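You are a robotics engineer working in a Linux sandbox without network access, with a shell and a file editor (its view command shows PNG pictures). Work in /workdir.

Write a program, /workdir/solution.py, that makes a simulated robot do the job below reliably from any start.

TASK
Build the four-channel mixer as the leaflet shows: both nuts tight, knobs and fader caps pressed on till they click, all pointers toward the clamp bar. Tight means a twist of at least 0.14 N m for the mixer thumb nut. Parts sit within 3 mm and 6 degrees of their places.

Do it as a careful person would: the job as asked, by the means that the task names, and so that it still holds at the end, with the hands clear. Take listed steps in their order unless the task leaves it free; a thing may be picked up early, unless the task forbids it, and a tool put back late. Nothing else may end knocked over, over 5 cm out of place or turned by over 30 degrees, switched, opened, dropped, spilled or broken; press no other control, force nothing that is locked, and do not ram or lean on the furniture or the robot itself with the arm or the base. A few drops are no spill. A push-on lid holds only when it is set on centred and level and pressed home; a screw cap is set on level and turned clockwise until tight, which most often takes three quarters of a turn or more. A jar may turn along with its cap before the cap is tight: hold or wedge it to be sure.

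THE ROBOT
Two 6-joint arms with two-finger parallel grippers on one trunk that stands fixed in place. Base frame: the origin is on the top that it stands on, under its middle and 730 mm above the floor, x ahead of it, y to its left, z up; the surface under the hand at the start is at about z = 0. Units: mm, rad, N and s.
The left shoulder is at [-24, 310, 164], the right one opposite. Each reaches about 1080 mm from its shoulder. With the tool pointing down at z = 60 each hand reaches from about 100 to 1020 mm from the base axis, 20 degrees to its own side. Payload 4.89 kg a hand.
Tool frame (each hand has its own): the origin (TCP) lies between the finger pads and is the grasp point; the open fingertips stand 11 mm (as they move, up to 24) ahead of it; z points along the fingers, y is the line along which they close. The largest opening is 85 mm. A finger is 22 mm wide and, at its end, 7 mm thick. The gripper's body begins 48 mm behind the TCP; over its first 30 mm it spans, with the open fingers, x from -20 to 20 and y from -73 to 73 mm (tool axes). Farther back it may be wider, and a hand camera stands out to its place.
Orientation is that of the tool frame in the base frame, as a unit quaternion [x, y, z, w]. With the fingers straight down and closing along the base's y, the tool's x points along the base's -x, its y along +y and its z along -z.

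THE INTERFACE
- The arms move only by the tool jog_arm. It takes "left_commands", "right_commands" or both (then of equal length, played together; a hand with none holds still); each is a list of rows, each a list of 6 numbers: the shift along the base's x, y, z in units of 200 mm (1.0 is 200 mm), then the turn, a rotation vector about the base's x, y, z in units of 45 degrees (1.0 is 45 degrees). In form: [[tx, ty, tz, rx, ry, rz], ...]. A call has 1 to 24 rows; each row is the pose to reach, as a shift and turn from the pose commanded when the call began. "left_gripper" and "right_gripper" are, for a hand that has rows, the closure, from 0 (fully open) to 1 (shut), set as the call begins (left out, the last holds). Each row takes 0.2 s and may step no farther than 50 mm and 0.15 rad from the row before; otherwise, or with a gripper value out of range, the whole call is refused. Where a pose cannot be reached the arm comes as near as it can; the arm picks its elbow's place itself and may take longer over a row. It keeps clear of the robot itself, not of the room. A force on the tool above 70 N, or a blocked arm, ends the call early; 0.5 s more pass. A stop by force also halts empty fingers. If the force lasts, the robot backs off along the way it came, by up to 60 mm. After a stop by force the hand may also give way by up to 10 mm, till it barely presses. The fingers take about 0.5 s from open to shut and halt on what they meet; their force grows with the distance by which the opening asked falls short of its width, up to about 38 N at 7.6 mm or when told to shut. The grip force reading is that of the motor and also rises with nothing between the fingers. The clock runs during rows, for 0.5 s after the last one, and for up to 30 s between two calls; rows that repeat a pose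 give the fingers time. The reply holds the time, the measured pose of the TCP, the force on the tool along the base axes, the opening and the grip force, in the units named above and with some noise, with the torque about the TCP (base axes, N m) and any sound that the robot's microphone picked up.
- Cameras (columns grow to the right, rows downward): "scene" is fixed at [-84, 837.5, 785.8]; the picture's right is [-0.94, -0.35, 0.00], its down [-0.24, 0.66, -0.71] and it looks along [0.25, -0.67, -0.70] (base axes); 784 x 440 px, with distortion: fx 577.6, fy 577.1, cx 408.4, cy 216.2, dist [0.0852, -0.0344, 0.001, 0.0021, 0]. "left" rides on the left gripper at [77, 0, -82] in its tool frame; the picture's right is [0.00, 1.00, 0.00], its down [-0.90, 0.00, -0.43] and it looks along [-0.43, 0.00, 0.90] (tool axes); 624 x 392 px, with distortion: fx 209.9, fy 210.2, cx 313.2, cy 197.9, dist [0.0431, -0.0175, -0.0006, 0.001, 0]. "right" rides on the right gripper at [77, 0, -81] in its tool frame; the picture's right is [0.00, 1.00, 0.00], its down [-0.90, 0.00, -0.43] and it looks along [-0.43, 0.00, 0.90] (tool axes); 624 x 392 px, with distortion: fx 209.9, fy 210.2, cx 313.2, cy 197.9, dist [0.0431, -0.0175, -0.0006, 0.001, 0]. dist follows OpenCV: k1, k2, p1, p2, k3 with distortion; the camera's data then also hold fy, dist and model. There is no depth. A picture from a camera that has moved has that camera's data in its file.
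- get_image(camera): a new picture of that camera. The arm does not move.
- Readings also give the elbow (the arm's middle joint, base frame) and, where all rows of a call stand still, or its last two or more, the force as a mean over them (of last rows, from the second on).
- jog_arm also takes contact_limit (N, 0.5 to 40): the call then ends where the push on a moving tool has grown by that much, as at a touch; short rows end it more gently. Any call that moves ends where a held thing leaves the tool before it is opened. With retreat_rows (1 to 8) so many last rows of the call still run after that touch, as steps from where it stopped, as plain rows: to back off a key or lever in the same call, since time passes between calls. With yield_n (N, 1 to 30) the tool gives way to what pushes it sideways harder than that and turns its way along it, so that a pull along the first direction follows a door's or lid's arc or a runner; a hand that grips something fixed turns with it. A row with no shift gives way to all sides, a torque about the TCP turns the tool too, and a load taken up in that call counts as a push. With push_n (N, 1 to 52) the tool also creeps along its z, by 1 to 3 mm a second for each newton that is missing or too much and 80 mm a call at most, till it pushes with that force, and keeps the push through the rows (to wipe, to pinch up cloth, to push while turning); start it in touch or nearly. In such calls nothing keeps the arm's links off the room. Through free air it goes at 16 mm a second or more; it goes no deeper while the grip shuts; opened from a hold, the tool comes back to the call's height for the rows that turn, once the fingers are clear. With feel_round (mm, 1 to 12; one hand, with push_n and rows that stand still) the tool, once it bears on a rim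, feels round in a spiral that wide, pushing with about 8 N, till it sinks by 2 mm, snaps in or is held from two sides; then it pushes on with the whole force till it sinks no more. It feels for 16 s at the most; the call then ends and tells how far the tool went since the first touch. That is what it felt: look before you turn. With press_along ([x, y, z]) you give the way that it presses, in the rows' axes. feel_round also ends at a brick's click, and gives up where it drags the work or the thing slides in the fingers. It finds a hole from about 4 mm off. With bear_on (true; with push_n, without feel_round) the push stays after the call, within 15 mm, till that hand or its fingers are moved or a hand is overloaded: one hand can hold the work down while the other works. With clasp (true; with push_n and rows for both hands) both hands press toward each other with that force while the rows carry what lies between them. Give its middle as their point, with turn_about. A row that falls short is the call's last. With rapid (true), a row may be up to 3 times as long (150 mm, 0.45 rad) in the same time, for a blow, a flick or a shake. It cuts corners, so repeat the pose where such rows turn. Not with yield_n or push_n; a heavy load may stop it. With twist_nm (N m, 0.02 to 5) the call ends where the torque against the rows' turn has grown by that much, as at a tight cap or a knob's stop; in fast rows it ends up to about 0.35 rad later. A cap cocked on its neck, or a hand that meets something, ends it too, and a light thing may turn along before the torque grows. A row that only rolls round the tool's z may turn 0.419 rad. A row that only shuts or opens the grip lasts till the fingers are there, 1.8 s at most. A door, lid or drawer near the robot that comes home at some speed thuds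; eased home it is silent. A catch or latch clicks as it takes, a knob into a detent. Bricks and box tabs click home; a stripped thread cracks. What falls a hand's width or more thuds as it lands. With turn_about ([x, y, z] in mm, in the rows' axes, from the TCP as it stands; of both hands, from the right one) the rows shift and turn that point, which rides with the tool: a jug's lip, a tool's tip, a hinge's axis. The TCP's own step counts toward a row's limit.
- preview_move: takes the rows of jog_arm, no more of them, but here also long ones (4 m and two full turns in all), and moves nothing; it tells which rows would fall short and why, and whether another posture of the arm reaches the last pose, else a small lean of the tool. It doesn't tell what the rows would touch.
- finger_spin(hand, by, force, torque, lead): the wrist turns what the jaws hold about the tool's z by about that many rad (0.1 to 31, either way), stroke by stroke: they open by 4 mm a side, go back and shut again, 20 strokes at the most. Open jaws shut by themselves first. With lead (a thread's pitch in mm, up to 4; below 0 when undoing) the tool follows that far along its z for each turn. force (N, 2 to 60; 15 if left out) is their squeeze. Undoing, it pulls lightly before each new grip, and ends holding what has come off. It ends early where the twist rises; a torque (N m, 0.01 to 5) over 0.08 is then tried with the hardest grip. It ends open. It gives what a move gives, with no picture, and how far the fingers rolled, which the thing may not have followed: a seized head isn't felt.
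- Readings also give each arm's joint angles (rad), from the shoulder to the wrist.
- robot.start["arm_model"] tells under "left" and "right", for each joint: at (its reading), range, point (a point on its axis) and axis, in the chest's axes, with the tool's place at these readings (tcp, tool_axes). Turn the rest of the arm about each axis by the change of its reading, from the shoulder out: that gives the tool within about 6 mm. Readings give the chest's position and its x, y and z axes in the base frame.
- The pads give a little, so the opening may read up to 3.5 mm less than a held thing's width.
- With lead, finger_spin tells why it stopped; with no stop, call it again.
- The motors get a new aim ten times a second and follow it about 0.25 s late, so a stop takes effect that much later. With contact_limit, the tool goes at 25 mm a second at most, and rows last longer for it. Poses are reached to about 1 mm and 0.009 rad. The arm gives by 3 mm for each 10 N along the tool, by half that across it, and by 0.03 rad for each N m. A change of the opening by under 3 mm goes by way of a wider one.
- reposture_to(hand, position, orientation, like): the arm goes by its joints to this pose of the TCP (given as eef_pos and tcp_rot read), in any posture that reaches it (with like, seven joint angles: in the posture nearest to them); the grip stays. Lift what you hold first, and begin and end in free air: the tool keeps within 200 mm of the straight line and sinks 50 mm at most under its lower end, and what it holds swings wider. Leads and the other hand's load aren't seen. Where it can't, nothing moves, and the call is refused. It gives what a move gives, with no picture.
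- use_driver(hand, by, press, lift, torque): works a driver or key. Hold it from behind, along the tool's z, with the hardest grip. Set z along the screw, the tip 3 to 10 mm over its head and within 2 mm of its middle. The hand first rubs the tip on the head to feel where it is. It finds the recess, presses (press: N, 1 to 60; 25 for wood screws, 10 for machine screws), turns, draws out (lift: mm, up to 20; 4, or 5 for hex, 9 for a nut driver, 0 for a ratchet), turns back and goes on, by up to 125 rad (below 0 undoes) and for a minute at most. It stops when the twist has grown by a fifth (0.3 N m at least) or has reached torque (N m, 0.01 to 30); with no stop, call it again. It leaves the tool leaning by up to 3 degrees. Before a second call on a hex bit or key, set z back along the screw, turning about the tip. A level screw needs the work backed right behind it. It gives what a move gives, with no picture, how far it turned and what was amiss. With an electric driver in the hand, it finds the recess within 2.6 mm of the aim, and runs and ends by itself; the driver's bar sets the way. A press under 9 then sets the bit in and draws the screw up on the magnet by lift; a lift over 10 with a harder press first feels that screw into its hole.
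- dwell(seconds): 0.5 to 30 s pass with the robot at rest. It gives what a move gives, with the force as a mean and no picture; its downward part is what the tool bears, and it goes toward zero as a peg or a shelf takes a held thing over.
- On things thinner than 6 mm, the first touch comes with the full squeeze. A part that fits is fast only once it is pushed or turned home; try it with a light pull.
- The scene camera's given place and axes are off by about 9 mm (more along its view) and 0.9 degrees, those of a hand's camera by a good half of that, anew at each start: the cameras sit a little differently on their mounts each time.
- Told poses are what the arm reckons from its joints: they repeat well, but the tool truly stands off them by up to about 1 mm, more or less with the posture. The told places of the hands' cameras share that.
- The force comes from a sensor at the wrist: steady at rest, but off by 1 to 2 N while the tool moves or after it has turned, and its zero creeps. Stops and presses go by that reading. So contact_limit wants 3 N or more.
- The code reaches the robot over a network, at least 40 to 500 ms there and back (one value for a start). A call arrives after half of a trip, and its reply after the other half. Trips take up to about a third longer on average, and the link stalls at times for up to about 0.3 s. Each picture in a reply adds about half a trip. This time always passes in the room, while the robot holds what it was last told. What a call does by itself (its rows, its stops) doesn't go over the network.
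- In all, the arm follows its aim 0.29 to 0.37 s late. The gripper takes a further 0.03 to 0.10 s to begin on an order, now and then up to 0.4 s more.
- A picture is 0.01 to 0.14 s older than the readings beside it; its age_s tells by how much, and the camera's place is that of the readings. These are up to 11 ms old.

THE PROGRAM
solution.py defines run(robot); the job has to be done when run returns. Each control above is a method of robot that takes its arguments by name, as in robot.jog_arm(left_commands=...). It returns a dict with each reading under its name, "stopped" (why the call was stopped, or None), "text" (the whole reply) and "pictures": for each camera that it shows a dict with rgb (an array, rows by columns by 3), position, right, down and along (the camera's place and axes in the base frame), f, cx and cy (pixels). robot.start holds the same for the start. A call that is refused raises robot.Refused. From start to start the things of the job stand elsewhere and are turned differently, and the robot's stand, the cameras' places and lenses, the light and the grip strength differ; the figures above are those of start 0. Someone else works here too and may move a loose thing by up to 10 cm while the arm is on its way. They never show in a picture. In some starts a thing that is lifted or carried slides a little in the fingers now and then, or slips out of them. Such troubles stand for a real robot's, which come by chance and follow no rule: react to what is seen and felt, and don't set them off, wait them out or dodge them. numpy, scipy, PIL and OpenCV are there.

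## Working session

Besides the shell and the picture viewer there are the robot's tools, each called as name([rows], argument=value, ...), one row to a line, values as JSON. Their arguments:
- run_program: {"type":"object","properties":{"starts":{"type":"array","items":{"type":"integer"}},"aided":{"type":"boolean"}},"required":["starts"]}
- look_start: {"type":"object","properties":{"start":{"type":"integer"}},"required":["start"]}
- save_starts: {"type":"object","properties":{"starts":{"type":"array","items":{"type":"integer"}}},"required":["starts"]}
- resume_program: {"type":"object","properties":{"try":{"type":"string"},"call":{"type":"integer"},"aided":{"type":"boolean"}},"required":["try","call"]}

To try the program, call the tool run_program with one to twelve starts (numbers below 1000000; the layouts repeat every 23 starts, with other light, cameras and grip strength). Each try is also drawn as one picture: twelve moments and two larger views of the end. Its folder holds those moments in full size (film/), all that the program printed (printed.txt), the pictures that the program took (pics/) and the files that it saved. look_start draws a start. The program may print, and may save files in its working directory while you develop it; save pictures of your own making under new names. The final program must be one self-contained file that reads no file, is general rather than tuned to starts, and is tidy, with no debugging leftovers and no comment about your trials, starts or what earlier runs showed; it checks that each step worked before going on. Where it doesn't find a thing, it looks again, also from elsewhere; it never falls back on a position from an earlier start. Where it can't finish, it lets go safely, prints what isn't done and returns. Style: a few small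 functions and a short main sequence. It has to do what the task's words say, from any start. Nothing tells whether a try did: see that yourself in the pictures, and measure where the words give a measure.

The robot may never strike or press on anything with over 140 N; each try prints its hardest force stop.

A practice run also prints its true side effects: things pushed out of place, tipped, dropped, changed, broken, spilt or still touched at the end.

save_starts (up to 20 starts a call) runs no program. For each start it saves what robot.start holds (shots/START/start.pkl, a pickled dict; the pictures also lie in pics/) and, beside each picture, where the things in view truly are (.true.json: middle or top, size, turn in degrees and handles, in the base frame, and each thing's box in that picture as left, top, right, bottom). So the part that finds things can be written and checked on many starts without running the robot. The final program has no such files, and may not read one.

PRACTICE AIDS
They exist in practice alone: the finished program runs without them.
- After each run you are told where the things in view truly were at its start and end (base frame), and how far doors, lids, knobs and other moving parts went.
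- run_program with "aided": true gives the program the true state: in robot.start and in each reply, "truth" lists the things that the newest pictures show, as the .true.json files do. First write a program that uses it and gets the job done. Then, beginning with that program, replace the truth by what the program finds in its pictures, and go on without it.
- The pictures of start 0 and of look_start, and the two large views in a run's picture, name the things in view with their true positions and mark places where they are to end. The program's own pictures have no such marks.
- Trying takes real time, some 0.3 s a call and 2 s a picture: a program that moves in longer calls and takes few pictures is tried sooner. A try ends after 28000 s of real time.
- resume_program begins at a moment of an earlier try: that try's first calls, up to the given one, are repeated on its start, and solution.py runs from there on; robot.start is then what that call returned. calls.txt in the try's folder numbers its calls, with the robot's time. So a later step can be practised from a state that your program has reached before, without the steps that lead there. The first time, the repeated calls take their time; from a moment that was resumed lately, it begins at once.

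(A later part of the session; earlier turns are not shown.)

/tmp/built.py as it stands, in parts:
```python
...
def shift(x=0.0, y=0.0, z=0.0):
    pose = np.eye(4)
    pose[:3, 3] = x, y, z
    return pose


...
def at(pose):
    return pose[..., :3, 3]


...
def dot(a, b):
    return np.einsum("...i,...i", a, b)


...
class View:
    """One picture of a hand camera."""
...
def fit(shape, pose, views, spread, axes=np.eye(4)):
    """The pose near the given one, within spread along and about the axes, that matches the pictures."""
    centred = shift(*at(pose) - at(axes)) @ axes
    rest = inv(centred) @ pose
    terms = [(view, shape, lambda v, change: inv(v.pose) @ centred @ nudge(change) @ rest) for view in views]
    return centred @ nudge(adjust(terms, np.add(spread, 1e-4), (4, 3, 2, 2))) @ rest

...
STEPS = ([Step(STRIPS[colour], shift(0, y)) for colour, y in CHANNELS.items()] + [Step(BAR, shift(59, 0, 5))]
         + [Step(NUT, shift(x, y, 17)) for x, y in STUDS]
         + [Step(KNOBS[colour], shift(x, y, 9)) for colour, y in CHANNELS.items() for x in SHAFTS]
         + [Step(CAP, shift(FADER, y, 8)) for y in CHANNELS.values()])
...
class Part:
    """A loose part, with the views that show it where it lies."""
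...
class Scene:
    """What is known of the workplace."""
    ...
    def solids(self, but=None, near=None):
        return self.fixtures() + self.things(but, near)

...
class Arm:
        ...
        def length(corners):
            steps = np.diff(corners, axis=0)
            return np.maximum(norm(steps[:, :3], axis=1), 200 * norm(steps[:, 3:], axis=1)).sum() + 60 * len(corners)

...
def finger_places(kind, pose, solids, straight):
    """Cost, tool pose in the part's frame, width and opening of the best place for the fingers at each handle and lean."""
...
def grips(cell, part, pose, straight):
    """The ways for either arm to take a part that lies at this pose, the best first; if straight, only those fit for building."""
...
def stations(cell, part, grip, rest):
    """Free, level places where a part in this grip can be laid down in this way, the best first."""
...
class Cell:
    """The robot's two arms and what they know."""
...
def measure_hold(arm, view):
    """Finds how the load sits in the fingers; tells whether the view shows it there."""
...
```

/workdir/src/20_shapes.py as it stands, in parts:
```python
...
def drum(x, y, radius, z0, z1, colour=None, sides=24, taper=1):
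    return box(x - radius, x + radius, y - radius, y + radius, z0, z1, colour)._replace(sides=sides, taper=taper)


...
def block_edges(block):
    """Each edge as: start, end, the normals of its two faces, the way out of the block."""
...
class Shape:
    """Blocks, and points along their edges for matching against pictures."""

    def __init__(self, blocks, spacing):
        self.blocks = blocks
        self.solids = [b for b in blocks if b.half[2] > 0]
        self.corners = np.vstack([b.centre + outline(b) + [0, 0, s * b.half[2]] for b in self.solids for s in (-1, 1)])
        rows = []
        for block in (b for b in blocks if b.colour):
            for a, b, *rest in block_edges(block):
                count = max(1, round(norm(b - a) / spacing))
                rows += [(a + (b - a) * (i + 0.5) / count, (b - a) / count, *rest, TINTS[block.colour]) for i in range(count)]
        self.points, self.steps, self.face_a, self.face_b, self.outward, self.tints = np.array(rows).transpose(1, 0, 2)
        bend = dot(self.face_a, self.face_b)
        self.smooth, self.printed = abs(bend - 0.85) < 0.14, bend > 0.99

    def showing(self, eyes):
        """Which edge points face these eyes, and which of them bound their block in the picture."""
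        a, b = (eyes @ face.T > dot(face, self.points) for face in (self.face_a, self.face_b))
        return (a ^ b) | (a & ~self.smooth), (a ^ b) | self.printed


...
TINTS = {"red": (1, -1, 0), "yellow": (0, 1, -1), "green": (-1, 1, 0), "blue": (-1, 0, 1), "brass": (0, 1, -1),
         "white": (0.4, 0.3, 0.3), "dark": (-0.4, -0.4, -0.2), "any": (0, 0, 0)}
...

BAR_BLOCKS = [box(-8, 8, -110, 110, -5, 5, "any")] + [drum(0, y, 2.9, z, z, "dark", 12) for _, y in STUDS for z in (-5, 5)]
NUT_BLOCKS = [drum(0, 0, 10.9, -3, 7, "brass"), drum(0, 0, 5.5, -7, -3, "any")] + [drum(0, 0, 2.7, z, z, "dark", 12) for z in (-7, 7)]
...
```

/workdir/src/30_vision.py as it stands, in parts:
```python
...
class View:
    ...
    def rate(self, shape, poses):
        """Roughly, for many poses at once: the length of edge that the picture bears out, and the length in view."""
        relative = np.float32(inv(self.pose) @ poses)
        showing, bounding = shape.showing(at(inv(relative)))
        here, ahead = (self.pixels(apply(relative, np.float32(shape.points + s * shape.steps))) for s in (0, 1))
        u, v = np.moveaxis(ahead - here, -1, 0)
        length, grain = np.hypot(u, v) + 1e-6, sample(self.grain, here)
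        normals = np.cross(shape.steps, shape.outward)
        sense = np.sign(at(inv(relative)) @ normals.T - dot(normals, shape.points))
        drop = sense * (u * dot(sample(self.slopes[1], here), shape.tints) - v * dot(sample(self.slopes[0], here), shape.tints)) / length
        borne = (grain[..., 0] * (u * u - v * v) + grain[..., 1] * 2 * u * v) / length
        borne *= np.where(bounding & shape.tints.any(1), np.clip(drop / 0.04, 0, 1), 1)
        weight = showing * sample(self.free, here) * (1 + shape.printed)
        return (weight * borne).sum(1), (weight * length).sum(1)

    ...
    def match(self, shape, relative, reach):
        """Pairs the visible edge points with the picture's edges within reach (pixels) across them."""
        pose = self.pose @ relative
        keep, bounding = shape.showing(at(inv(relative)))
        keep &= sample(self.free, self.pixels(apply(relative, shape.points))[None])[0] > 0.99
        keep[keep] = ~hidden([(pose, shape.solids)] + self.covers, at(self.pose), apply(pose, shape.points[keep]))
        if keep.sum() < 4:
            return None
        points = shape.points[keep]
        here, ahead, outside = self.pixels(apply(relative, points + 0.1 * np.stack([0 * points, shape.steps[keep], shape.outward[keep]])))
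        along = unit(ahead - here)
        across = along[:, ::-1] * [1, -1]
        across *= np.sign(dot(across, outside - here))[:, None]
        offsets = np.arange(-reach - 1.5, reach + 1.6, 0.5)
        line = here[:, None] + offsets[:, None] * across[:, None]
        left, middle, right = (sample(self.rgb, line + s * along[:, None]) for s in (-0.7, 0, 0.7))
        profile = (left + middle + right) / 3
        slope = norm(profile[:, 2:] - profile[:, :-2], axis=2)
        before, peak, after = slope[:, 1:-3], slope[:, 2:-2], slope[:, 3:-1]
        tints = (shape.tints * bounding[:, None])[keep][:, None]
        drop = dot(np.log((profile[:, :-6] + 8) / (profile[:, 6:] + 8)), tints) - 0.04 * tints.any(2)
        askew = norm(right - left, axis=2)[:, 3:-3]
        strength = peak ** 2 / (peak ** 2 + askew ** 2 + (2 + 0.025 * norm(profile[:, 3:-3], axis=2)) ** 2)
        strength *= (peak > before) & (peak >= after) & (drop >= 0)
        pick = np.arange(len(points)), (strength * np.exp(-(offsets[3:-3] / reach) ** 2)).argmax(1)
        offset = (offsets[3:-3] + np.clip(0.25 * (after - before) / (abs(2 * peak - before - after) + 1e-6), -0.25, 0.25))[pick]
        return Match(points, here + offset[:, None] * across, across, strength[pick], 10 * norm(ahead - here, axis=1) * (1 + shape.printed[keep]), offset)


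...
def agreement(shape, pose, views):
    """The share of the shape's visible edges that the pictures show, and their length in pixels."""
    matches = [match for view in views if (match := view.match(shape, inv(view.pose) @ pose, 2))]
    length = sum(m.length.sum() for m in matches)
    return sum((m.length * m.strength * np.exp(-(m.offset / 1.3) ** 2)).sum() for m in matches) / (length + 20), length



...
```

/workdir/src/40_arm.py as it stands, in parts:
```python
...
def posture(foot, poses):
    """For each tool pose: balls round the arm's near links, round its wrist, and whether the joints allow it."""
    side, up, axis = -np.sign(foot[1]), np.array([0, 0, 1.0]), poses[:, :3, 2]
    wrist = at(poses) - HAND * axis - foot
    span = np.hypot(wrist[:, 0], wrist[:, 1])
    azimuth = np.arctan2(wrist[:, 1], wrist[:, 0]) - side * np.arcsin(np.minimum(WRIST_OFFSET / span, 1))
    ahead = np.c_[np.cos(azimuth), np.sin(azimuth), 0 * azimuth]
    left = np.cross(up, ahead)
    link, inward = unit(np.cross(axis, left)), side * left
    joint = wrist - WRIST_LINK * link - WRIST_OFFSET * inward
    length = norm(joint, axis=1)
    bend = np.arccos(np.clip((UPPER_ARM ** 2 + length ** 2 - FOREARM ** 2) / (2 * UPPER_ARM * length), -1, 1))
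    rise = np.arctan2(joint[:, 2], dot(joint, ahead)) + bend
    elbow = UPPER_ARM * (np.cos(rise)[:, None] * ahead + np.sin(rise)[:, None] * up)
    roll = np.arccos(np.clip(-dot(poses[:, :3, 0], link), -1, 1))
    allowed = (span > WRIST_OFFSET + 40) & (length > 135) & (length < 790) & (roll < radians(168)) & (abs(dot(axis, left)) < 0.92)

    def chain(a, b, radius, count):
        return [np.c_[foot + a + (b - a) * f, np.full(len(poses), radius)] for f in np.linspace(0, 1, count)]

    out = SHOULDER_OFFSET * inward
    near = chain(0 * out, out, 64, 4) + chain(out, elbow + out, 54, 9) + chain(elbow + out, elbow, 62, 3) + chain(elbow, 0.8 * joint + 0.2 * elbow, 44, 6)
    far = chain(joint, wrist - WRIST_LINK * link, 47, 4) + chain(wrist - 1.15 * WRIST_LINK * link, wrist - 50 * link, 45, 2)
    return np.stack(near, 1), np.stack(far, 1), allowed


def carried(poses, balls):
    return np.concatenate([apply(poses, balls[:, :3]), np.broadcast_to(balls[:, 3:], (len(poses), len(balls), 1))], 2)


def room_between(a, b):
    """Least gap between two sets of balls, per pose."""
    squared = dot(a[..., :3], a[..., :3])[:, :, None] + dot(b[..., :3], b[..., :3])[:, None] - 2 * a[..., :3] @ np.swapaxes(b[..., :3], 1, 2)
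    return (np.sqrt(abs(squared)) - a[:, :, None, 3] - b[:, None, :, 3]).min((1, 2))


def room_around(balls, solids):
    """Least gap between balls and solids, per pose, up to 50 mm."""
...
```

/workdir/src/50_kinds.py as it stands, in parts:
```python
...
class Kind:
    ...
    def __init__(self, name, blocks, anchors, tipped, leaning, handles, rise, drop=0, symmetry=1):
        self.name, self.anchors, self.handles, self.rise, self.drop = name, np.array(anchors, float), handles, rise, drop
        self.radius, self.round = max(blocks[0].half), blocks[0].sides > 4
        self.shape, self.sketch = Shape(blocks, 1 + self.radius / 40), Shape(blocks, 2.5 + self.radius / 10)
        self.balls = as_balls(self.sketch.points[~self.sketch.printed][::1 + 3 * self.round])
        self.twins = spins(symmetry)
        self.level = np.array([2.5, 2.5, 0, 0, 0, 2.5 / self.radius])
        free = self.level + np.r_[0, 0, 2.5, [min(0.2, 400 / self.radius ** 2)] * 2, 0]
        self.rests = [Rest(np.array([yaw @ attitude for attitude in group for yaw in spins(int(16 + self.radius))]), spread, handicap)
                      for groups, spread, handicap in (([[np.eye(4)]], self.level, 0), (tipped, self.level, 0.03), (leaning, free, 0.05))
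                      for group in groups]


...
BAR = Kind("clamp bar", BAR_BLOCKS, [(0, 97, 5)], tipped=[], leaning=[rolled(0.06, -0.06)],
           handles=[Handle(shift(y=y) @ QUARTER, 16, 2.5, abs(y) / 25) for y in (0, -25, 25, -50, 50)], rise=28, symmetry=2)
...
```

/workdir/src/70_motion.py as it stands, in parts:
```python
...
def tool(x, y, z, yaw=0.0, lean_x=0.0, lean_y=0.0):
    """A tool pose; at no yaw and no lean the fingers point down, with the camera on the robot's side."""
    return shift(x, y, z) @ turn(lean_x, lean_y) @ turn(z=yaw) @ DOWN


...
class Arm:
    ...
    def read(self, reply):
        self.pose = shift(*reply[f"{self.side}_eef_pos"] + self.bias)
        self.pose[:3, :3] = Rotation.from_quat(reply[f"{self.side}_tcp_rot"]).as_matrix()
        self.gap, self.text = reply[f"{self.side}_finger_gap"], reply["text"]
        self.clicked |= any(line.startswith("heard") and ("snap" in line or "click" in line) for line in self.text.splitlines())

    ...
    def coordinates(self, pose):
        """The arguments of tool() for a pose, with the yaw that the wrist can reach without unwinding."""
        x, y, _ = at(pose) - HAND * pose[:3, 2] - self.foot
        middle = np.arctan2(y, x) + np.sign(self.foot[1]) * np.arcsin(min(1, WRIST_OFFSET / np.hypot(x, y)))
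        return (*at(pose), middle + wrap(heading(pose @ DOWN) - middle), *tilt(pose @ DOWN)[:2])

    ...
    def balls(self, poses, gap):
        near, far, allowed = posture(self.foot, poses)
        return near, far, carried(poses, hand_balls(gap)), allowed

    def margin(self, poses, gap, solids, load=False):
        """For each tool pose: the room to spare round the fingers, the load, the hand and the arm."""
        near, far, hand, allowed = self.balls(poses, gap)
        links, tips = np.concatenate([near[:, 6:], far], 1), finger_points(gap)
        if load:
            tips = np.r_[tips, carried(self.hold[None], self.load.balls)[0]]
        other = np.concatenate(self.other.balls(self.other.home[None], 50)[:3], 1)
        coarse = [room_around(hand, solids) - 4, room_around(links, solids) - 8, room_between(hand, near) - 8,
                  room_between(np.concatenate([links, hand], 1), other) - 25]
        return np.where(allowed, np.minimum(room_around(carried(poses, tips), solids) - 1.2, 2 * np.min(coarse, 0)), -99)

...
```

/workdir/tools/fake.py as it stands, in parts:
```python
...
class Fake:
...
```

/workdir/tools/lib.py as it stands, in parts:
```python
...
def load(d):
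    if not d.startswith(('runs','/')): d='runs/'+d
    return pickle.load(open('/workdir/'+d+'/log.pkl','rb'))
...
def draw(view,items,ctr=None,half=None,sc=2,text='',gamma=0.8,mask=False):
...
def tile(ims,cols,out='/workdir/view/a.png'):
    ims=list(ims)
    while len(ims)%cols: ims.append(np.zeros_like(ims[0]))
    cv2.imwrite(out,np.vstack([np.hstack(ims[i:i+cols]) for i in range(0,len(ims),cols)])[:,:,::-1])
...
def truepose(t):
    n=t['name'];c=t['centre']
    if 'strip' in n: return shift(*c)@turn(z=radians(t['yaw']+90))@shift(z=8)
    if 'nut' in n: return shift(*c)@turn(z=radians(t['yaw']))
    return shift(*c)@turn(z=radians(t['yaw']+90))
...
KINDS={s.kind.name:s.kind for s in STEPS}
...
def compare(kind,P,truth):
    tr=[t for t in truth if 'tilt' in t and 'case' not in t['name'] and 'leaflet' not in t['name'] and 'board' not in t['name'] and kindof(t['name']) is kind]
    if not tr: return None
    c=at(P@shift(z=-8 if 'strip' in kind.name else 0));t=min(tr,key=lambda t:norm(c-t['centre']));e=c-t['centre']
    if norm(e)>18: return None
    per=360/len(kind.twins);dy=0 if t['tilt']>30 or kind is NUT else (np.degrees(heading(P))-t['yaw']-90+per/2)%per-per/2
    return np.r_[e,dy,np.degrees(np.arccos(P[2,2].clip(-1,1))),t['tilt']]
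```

```bash
cd /workdir; python - <<'EOF'
def sub(p,a,b):
    s=open(p).read();assert a in s,a;open(p,'w').write(s.replace(a,b))
sub('src/40_arm.py','(length > 135)','(length > 160)')
sub('src/70_motion.py',"""        other = np.concatenate(self.other.balls(self.other.home[None], 50)[:3], 1)
        coarse = [room_around(hand, solids) - 4, room_around(links, solids) - 8, room_between(hand, near) - 8,
                  room_between(np.concatenate([links, hand], 1), other) - 25]
        return np.where(allowed, np.minimum(room_around(carried(poses, tips), solids) - 1.2, 2 * np.min(coarse, 0)), -99)""",
"""        tips, other = carried(poses, tips), np.concatenate(self.other.balls(self.other.home[None], 50)[:3], 1)
        coarse = [room_around(hand, solids) - 4, room_around(links, solids) - 8,
                  room_between(np.concatenate([hand, tips[:, 1:40:5]], 1), near) - 28, room_between(np.concatenate([links, hand], 1), other) - 32]
        return np.where(allowed, np.minimum(room_around(tips, solids) - 1.2, 2 * np.min(coarse, 0)), -99)""")
EOF
cat > tools/pl.py <<'EOF'
exec(open('/workdir/tools/fake.py').read().split("VERB=")[0])
def mkcell(n,built=0):
  case,bench,parts=pickle.load(open(f'/workdir/dev/sc0/scene{n}.pkl','rb'));R=Fake(n);cell=Cell(R);sc=cell.scene;sc.case,sc.bench=case,bench
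  sc.loose=[Part(KINDS[k],p,[],s) for k,p,s in parts];sc.built=STEPS[:built]
  sc.loose=[p for p in sc.loose if any(s.kind is p.kind for s in STEPS[built:])]
  for a in cell.arms: a.home=a.aim=tool(330, at(sc.bench)[1] + 400 * np.sign(a.foot[1]), 250)
  return cell
EOF
cp dev/scene*.pkl dev/sc0/; cat > /tmp/t.py <<'EOF'
exec(open('/workdir/tools/pl.py').read())
for n,b,name,near in((11,4,'clamp bar',0),(16,4,'clamp bar',0),(21,4,'clamp bar',0),(19,15,'fader cap',(269,-379,6))):
  cell=mkcell(n,b);sc=cell.scene;p=min((p for p in sc.loose if p.kind.name==name),key=lambda p:norm(at(p.pose)-near));print(n,p.pose[:3].round(2).tolist(),at(sc.bench))
  print(' places',len(list(finger_places(p.kind,p.pose,sc.solids(p,at(p.pose)),False))))
  G=grips(cell,p,p.pose,False);print(' grips',len(G))
  for g in G[:6]:
    S=stations(cell,p,g,p.kind.rests[0]);print('  ',round(g.cost,1),g.arm.side,g.width,np.round(g.arm.coordinates(p.pose@g.pose),2),len(S),[at(s).round() for s in S[:2]],len(stations(cell,p,g,p.kind.rests[1])))
EOF
python /tmp/t.py
```

```text
11 [[-1.0, -0.05, -0.0, 454.01], [0.05, -1.0, 0.0, -147.66], [-0.0, 0.0, 1.0, 5.0]] [293.08  31.41   0.  ]
 places 41
 grips 0
16 [[1.0, -0.02, -0.0, 446.81], [0.02, 1.0, -0.0, -368.88], [0.0, 0.0, 1.0, 5.0]] [292.33 -18.58   0.  ]
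 places 41
 grips 0
21 [[1.0, 0.01, -0.0, 180.84], [-0.01, 1.0, -0.0, -199.01], [0.0, 0.0, 1.0, 5.0]] [294.02 -67.54  -0.  ]
 places 0
 grips 0
19 [[0.93, 0.0, -0.38, 269.43], [-0.38, -0.0, -0.93, -378.95], [-0.0, 1.0, 0.0, 5.8]] [292.88  31.63   0.  ]
 places 3
 grips 0
```

```bash
cd /workdir; cat >> tools/lib.py <<'EOF'

@lru_cache(None)
def devlog(run): return pickle.load(open(f'/workdir/runs/{run}/dev.pkl','rb'))
def pic(run,n):
    d=devlog(run)[0][n];side=d['side'];st=d['state'];a=st['arms'][side=='right']
    raw=cv2.imread(f'/workdir/runs/{run}/pics/{n:03d}_{side}.png')[:,:,::-1].copy()
    P=devlog(run)[0];mount=P[max(P)]['state']['arms'][side=='right']['mount']
    v=View(dict(d['pic'],rgb=raw),side,mount,d['gap']);v.raw,v.truth,v.side,v.n,v.arm,v.state=raw,d['truth'],side,n,a,st;return v
def scene_of(st,run=None):
    sc=Scene();sc.case,sc.bench,sc.built=st['case'],st['bench'],list(STEPS[:st['built']])
    for name,pose,score,studied,vs in st['loose']:
        p=Part(KINDS[name],pose);p.score,p.studied,p.vs=score,studied,vs;sc.loose.append(p)
    return sc
def show(run,ns,cols=2,sc=1.25,over=True):
    ims=[]
    for n in ns:
        v=pic(run,n);s=scene_of(v.state);it=[(p.kind.shape,p.pose) for p in s.loose]
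        if v.arm['load']: it.append((KINDS[v.arm['load']].shape,v.tool@v.arm['hold']))
        ims.append(draw(v,it if over else [],sc=sc,text=str(n)))
    tile(ims,cols)
EOF
grep -E "PIC" runs/015_start12/log.txt | awk '$1>110&&$1<160' | tr '\n' ';'; python -c "
exec(open('/workdir/tools/lib.py').read())
show('015_start12',[114,120,148,156])
print([a['bias'] for r in ('015_start7','015_start12','015_start3') for a in devlog(r)[1][0]['arms']])"
```

```text
111 PIC left ;114 PIC right fetch;120 PIC right line_up;122 PIC right line_up;128 PIC right line_up;130 PIC right line_up;136 PIC right line_up;142 PIC right set_down;148 PIC right fetch;150 PIC right fetch;156 PIC right line_up;[ WARN:0@0.678] global loadsave.cpp:275 findDecoder imread_('/workdir/runs/015_start12/pics/114_right.png'): can't open/read file: check file path/integrity
Traceback (most recent call last):
  File "<string>", line 3, in <module>
    show('015_start12',[114,120,148,156])
    ~~~~^^^^^^^^^^^^^^^^^^^^^^^^^^^^^^^^^
  File "<string>", line 106, in show
  File "<string>", line 95, in pic
TypeError: 'NoneType' object is not subscriptable
```

View /workdir/view/a.png

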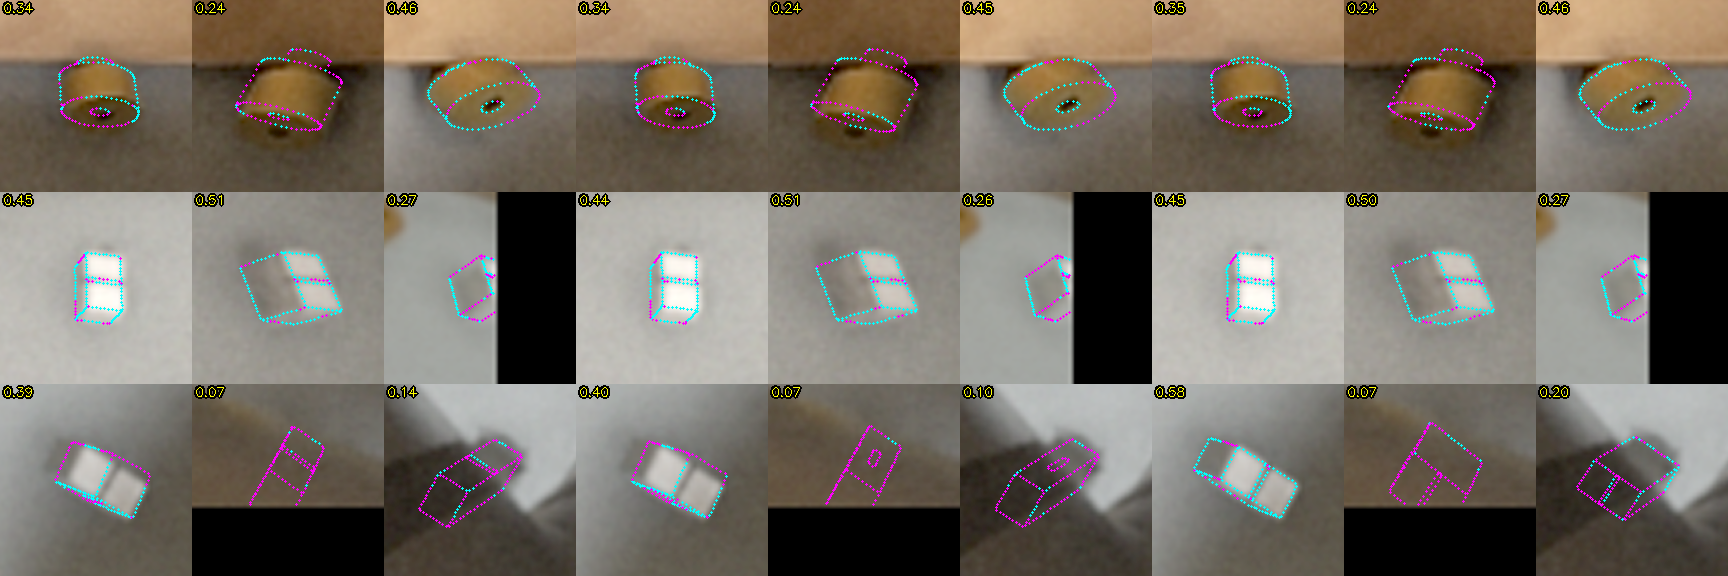

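```bash
cd /workdir; ls runs/015_start12/pics | grep png | tr '\n' ' '; echo; grep -c PIC runs/015_start12/log.txt;  ls runs/015_start7/pics | grep png | tr '\n' ' '; grep -c PIC runs/015_start7/log.txt; df -h /workdir | tail -1
```

```text
000_left.png 000_right.png 000_scene.png 006_left.png 008_left.png 011_left.png 013_left.png 016_left.png 018_left.png 020_left.png 023_left.png 027_right.png 029_right.png 032_right.png 034_right.png 037_right.png 039_right.png 041_right.png 044_right.png 046_right.png 050_left.png 057_left.png 063_left.png 066_left.png 074_left.png 080_left.png 082_left.png 091_left.png 097_left.png 109_left.png 116_left.png 123_left.png 130_left.png 136_left.png 139_right.png 146_right.png 148_right.png 155_right.png 157_right.png 164_right.png 171_right.png 177_right.png 179_right.png 186_right.png 193_right.png 195_right.png 197_right.png 199_right.png 206_right.png 208_right.png 210_right.png 217_right.png 223_right.png 230_right.png 236_right.png 238_right.png 241_right.png 243_right.png 249_right.png 251_right.png 258_right.png 260_right.png 276_right.png 278_right.png 284_right.png 286_right.png 288_right.png 290_right.png 292_right.png 299_right.png 305_right.png 312_right.png 314_right.png 316_right.png 322_right.png 328_right.png 332_right.png 335_right.png 337_right.png 339_right.png 345_right.png 352_right.png 354_right.png 360_right.png 366_right.png 368_right.png 370_right.png 375_right.png 382_right.png 384_right.png 390_right.png 396_right.png 403_right.png 405_right.png 407_right.png 409_right.png 415_right.png 421_right.png 423_right.png 425_right.png 427_right.png 429_right.png 436_right.png 442_right.png 444_right.png 446_right.png 452_right.png 459_right.png 465_right.png 467_right.png 469_right.png 471_right.png 473_right.png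 479_right.png 486_right.png 492_right.png 494_right.png 501_right.png 503_right.png 505_right.png 511_right.png 517_right.png 523_right.png 525_right.png 532_right.png 534_right.png 536_right.png 542_right.png 544_right.png 546_right.png 548_right.png 551_right.png 557_right.png 563_right.png 565_right.png 567_right.png 569_right.png 571_right.png 
135
000_left.png 000_right.png 000_scene.png 006_left.png 008_left.png 011_left.png 013_left.png 016_left.png 018_left.png 021_left.png 023_left.png 027_right.png 029_right.png 032_right.png 034_right.png 037_right.png 039_right.png 041_right.png 044_right.png 046_right.png 050_left.png 057_left.png 065_left.png 068_left.png 076_left.png 082_left.png 084_left.png 092_left.png 097_left.png 100_left.png 107_left.png 113_left.png 117_right.png 124_right.png 131_right.png 137_right.png 144_right.png 150_right.png 152_right.png 159_right.png 190_right.png 192_right.png 199_right.png 205_right.png 212_right.png 214_right.png 216_right.png 218_right.png 220_right.png 227_right.png 233_right.png 235_right.png 237_right.png 239_right.png 281_right.png 284_left.png 286_left.png 292_left.png 323_left.png 326_right.png 333_right.png 340_right.png 59
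/dev/vda        252G  2.5G   79G   4% /
```

```bash
cd /workdir; head -14 runs/015_start12/calls.txt | tr '\n' ';'; wc -l runs/015_start12/calls.txt;  head -14 runs/015_start12/log.txt | cut -c1-120
python - <<'EOF'
p='/workdir/tools/lib.py';s=open(p).read()
s=s.replace("""raw=cv2.imread(f'/workdir/runs/{run}/pics/{n:03d}_{side}.png')""","""fs=sorted(glob.glob(f'/workdir/runs/{run}/pics/*.png'),key=lambda f:int(os.path.basename(f).split('_')[0]));ks=sorted(devlog(run)[0]);f=fs[ks.index(n)-len(ks)];assert side in f
    raw=cv2.imread(f)""")
open(p,'w').write(s)
EOF
python -c "
exec(open('/workdir/tools/lib.py').read())
show('015_start12',[114,120,148,156])
print([a['bias'] for r in ('015_start7','015_start12','015_start3') for a in devlog(r)[1][0]['arms']])"
```

```text
1 1.6 s jog_arm;2 3.1 s jog_arm;3 5.0 s jog_arm;4 6.6 s jog_arm;5 6.9 s get_image;6 9.6 s jog_arm;7 9.9 s get_image;8 12.8 s jog_arm;9 13.0 s get_image;10 16.1 s jog_arm;11 16.3 s get_image;12 19.5 s jog_arm;13 19.8 s get_image;14 22.1 s jog_arm;527 runs/015_start12/calls.txt
1 2s l find_case>go g=0.0 n=4 [319.9 148.1 259.7 y0 t0] gap 0.0 F [0.4, -0.2, 0.2] Tz 0.01 
2 3s r find_case>go g=0.0 n=3 [320.1 -240.0 259.9 y0 t0] gap 0.0 F [0.3, -0.3, 0.5] Tz 0.0 
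3 5s r find_case>go g=0.0 n=5 [330.4 -430.1 260.1 y-0 t0] gap 0.0 F [0.5, 1.3, 0.4] Tz 0.02 
4 7s l find_case>go g=0.0 n=4 [319.9 0.4 239.6 y-0 t0] gap 0.0 F [0.0, 0.2, -0.2] Tz 0.03 
5 PIC left find_case
6 10s l survey>calibrate>go g=0.0 n=7 [284.7 32.9 170.4 y110 t0] gap 0.0 F [0.8, 4.7, -0.1] Tz 0.02 
7 PIC left survey>calibrate
8 13s l survey>calibrate>go g=0.0 n=8 [284.5 33.2 169.6 y-10 t0] gap 0.0 F [0.1, -0.6, 0.5] Tz 0.03 
9 PIC left survey>calibrate
10 16s l survey>calibrate>go g=0.0 n=8 [285.0 32.4 170.3 y-130 t0] gap 0.0 F [-0.9, -4.8, -0.2] Tz -0.01 
11 PIC left survey>calibrate
12 20s l survey>calibrate>go g=0.0 n=8 [322.1 83.4 119.4 y-0 t0] gap 0.0 F [-0.1, -0.2, 0.0] Tz -0.01 
13 PIC left survey>calibrate
14 22s l survey>go g=0.0 n=4 [190.0 110.2 191.0 y-0 t15] gap 0.0 F [0.4, -0.4, -1.1] Tz -0.03 
[array([ 0.31,  0.12, -0.09]), array([0.11, 0.43, 0.01]), array([-0.3 , -0.66,  0.1 ]), array([-0.41, -0.1 , -0.  ]), array([-0.04, -0.76, -0.04]), array([-0.24, -0.26, -0.13])]
```

View /workdir/view/a.png

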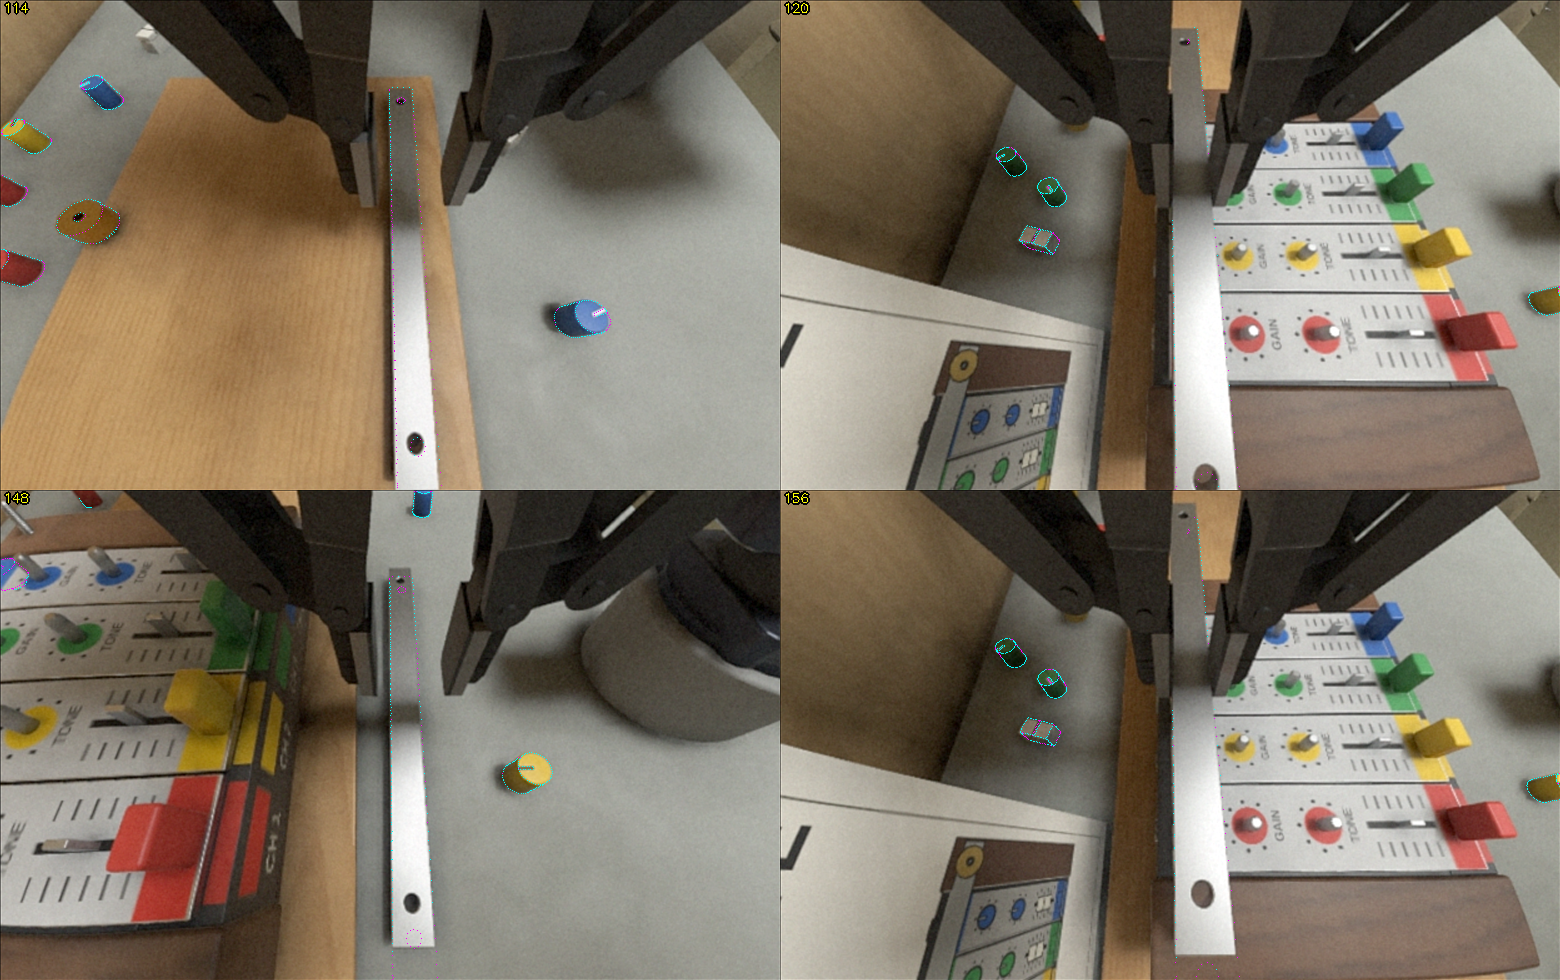

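```bash
cd /workdir; cat > tools/ed.py <<'EOF'
def sub(p,a,b):
    p='/workdir/src/'+p if '/' not in p else p
    s=open(p).read();assert s.count(a)==1,(s.count(a),a);open(p,'w').write(s.replace(a,b))
def between(p,a,b,new):
    p='/workdir/src/'+p if '/' not in p else p
    s=open(p).read();i=s.index(a);j=s.index(b,i+1) if b else len(s);open(p,'w').write(s[:i]+new+s[j:])
EOF
python - <<'EOF'
exec(open('/workdir/tools/ed.py').read())
sub('20_shapes.py','''    """Blocks, and points along their edges for matching against pictures."""

    def __init__(self, blocks, spacing):''','''    """Blocks, and points along their edges for matching against pictures; no edge counts for more than the longest length."""

    def __init__(self, blocks, spacing, longest=np.inf):''')
between('20_shapes.py','        rows = []\n','    def showing','''        rows, weights = [], []
        for block in (b for b in blocks if b.colour):
            for a, b, *rest in block_edges(block):
                count = max(1, round(norm(b - a) / spacing))
                rows += [(a + (b - a) * (i + 0.5) / count, (b - a) / count, *rest, TINTS[block.colour]) for i in range(count)]
                weights += [min(1, longest / norm(b - a))] * count
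        self.points, self.steps, self.face_a, self.face_b, self.outward, self.tints = np.array(rows).transpose(1, 0, 2)
        bend = dot(self.face_a, self.face_b)
        self.smooth, self.printed = abs(bend - 0.85) < 0.14, bend > 0.99
        self.weights = np.array(weights) * (1 + self.printed)

''')
sub('20_shapes.py','drum(0, y, 2.9, z, z','drum(0, y, 3.1, z, z')
sub('30_vision.py','* (1 + shape.printed)\n','* shape.weights\n')
sub('30_vision.py','(1 + shape.printed[keep])','shape.weights[keep]')
sub('50_kinds.py','Shape(blocks, 1 + self.radius / 40), Shape(blocks, 2.5 + self.radius / 10)','Shape(blocks, 1 + self.radius / 60, 45), Shape(blocks, 2.5 + self.radius / 14, 45)')
EOF
cat > /tmp/t.py <<'EOF'
exec(open('/workdir/tools/lib.py').read())
class A: pass
for run in('015_start12','015_start7'):
  P=devlog(run)[0]
  for n in sorted(P):
    a=P[n]['state']['arms'][P[n]['side']=='right']
    if a['load']!='clamp bar': continue
    v=pic(run,n);arm=A();arm.load=BAR;arm.hold=a['hold'];h0=arm.hold
    t=[t for t in v.truth if 'bar' in t['name']][0];tx=(inv(v.tool)@truepose(t))[0,3]
    o=[]
    for d in(-8,0,8):
      arm.hold=shift(tx-h0[0,3]+d)@h0;r=measure_hold(arm,v);e=compare(BAR,v.tool@arm.hold,v.truth);o.append('%s %s'%(r,e is not None and e.round(1)))
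    print(n,round(tx),*o,round(agreement(BAR.shape,v.tool@arm.hold,[v])[0],2))
EOF
python /tmp/t.py
```

```text
120 1 True [-0.3 -1.8 -1.7  0.   0.4  0. ] True [-0.3 -2.  -1.2  0.   0.4  0. ] True [-0.1  5.7 -0.4  0.3  1.8  0. ] 0.77
122 1 True [ 0.3 -2.2 -2.4  0.1  0.3  0. ] True [ 0.3 -2.3 -2.   0.1  0.3  0. ] True [ 0.4 -2.3 -1.8  0.1  0.3  0. ] 0.72
128 1 True [ 0.2 -2.  -0.6 -0.3  0.5  1. ] True [ 0.2 -2.  -0.6 -0.3  0.5  1. ] True [ 0.2 -2.  -0.6 -0.3  0.5  1. ] 0.73
130 0 True [ 0.5 -1.9 -0.9  0.3  0.3  1. ] True [ 0.5 -1.9 -0.9  0.3  0.3  1. ] True [ 0.5 -1.9 -0.9  0.3  0.3  1. ] 0.74
136 0 True [-0.3 -1.6 -1.5 -0.1  0.2  0. ] True [-0.2 -1.7 -1.5 -0.1  0.2  0. ] True [-0.2 -1.7 -1.5 -0.1  0.2  0. ] 0.72
142 1 True [-0.1 -1.9 -1.1 -0.2  0.2  0. ] True [-0.  -1.9 -1.1 -0.2  0.2  0. ] True [ 0.1  6.7 -2.5 -0.3  0.2  0. ] 0.72
156 -16 True [-0.1 -1.9  0.2 -0.3  0.3  0. ] True [-0.2 -1.8 -0.2 -0.4  0.3  0. ] True [-0.3 -1.6 -0.9 -0.4  0.3  0. ] 0.71
162 -16 True [-0.1 -0.9 -2.8 -0.   4.2  5. ] True [-0.  -0.9 -2.6 -0.   4.3  5. ] True [ 0.1 -0.9 -1.9  0.1  4.7  5. ] 0.74
164 -16 True [-0.6 -1.  -1.1 -0.2  0.2  0. ] True [-0.7 -0.9 -1.3 -0.3  0.2  0. ] True [-0.6 -1.  -1.  -0.2  0.2  0. ] 0.71
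166 -16 True [-0.7 -0.5 -4.   0.1  0.2  1. ] True [-0.6 -0.9 -2.8  0.1  0.2  1. ] True [-0.4 -1.2 -1.7  0.2  0.2  1. ] 0.72
168 -16 True [ 0.1 -1.1 -1.7  0.2  0.2  1. ] True [ 0.1 -1.1 -1.6  0.2  0.2  1. ] True [ 0.1 -1.2 -1.5  0.2  0.2  1. ] 0.71
174 -16 True [-0.7 -3.  -6.1 -0.7  0.3  6. ] True [-0.6 -3.1 -6.  -0.7  0.3  6. ] True [-0.7 -2.7 -7.4 -0.7  0.3  6. ] 0.69
176 -16 True [ 0.2 -0.8 -2.7  0.   0.2  1. ] True [ 0.2 -0.8 -2.7  0.   0.2  1. ] True [ 0.1 -0.7 -3.   0.   0.2  1. ] 0.72
178 -16 True [ 0.4 -1.5 -1.8  0.   0.2  1. ] True [ 0.3 -1.4 -2.   0.   0.2  1. ] True [ 0.2 -1.2 -2.4 -0.   0.2  1. ] 0.71
184 -16 True [-1.1 -3.4 -5.9 -0.4  9.  14. ] True [-1.  -3.5 -5.7 -0.4  9.  14. ] True [-1.1 -3.4 -6.1 -0.4  9.  14. ] 0.77
196 -33 True [ 0.1 -1.6 -0.4  0.   0.3  0. ] True [ 0.1 -1.6 -0.4  0.   0.3  0. ] True [-0.1 -1.5 -1.5 -0.1  0.3  0. ] 0.68
202 -34 True [-1.3 -1.3 -8.7 -0.9  0.4  5. ] True [-0.3 -1.3 -2.7 -0.2  4.2  5. ] True [-1.1 -1.5 -6.4 -0.8  0.4  5. ] 0.7
204 -34 True [ 0.7 -0.9  0.6  0.2  0.4  0. ] True [ 0.5 -0.8 -0.1  0.1  0.4  0. ] True [ 0.5 -0.8  0.   0.1  0.4  0. ] 0.74
206 -34 True [ 0.4 -0.9 -2.7  0.   0.2  0. ] True [ 0.3 -0.8 -3.  -0.   0.2  0. ] True [ 0.5 -1.  -1.5  0.   0.2  0. ] 0.72
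208 -33 True [ 0.4 -1.2 -2.  -0.5  0.1  0. ] True [ 0.5 -1.3 -1.5 -0.5  0.1  0. ] True [ 0.6 -1.4 -0.8 -0.5  0.1  0. ] 0.73
107 9 True [2.3 0.4 1.  0.1 0.7 5. ] True [ 2.3  0.   0.7 -0.2  0.6  5. ] True [-15.1   5.3  -1.1  -0.1   0.6   5. ] 0.47
119 0 True [ 1.4 -0.7 -1.3  0.4  0.1  0. ] True [ 1.4 -0.7 -1.1  0.4  0.1  0. ] True [ 1.4 -0.8 -0.9  0.4  0.1  0. ] 0.69
```

```bash
cd /workdir; cat > /tmp/t.py <<'EOF'
exec(open('/workdir/tools/lib.py').read())
ims=[]
for run,n in(('015_start12',120),('015_start12',156),('015_start12',196),('015_start7',119)):
    v=pic(run,n);h0=v.arm['hold']
    t=[t for t in v.truth if 'bar' in t['name']][0];tx=(inv(v.tool)@truepose(t))[0,3]
    P=fit(BAR.shape,v.tool@shift(tx-h0[0,3])@h0,[v],[2,.5,.01,0,0,.01],v.tool);print(compare(BAR,P,v.truth))
    for y in(97,-97,-50,50):
        ims.append(draw(v,[(BAR.shape,P)],at(P@shift(0,y,5)),30,6,str(n)))
tile(ims,4)
EOF
python /tmp/t.py
```

```text
[-0.17  0.28 -0.4   0.08  0.38  0.  ]
[-0.11 -0.22  0.18 -0.35  0.31  0.  ]
[ 0.04 -1.54 -0.21  0.    0.29  0.  ]
[ 1.41 -0.93 -0.3   0.38  0.1   0.  ]
```

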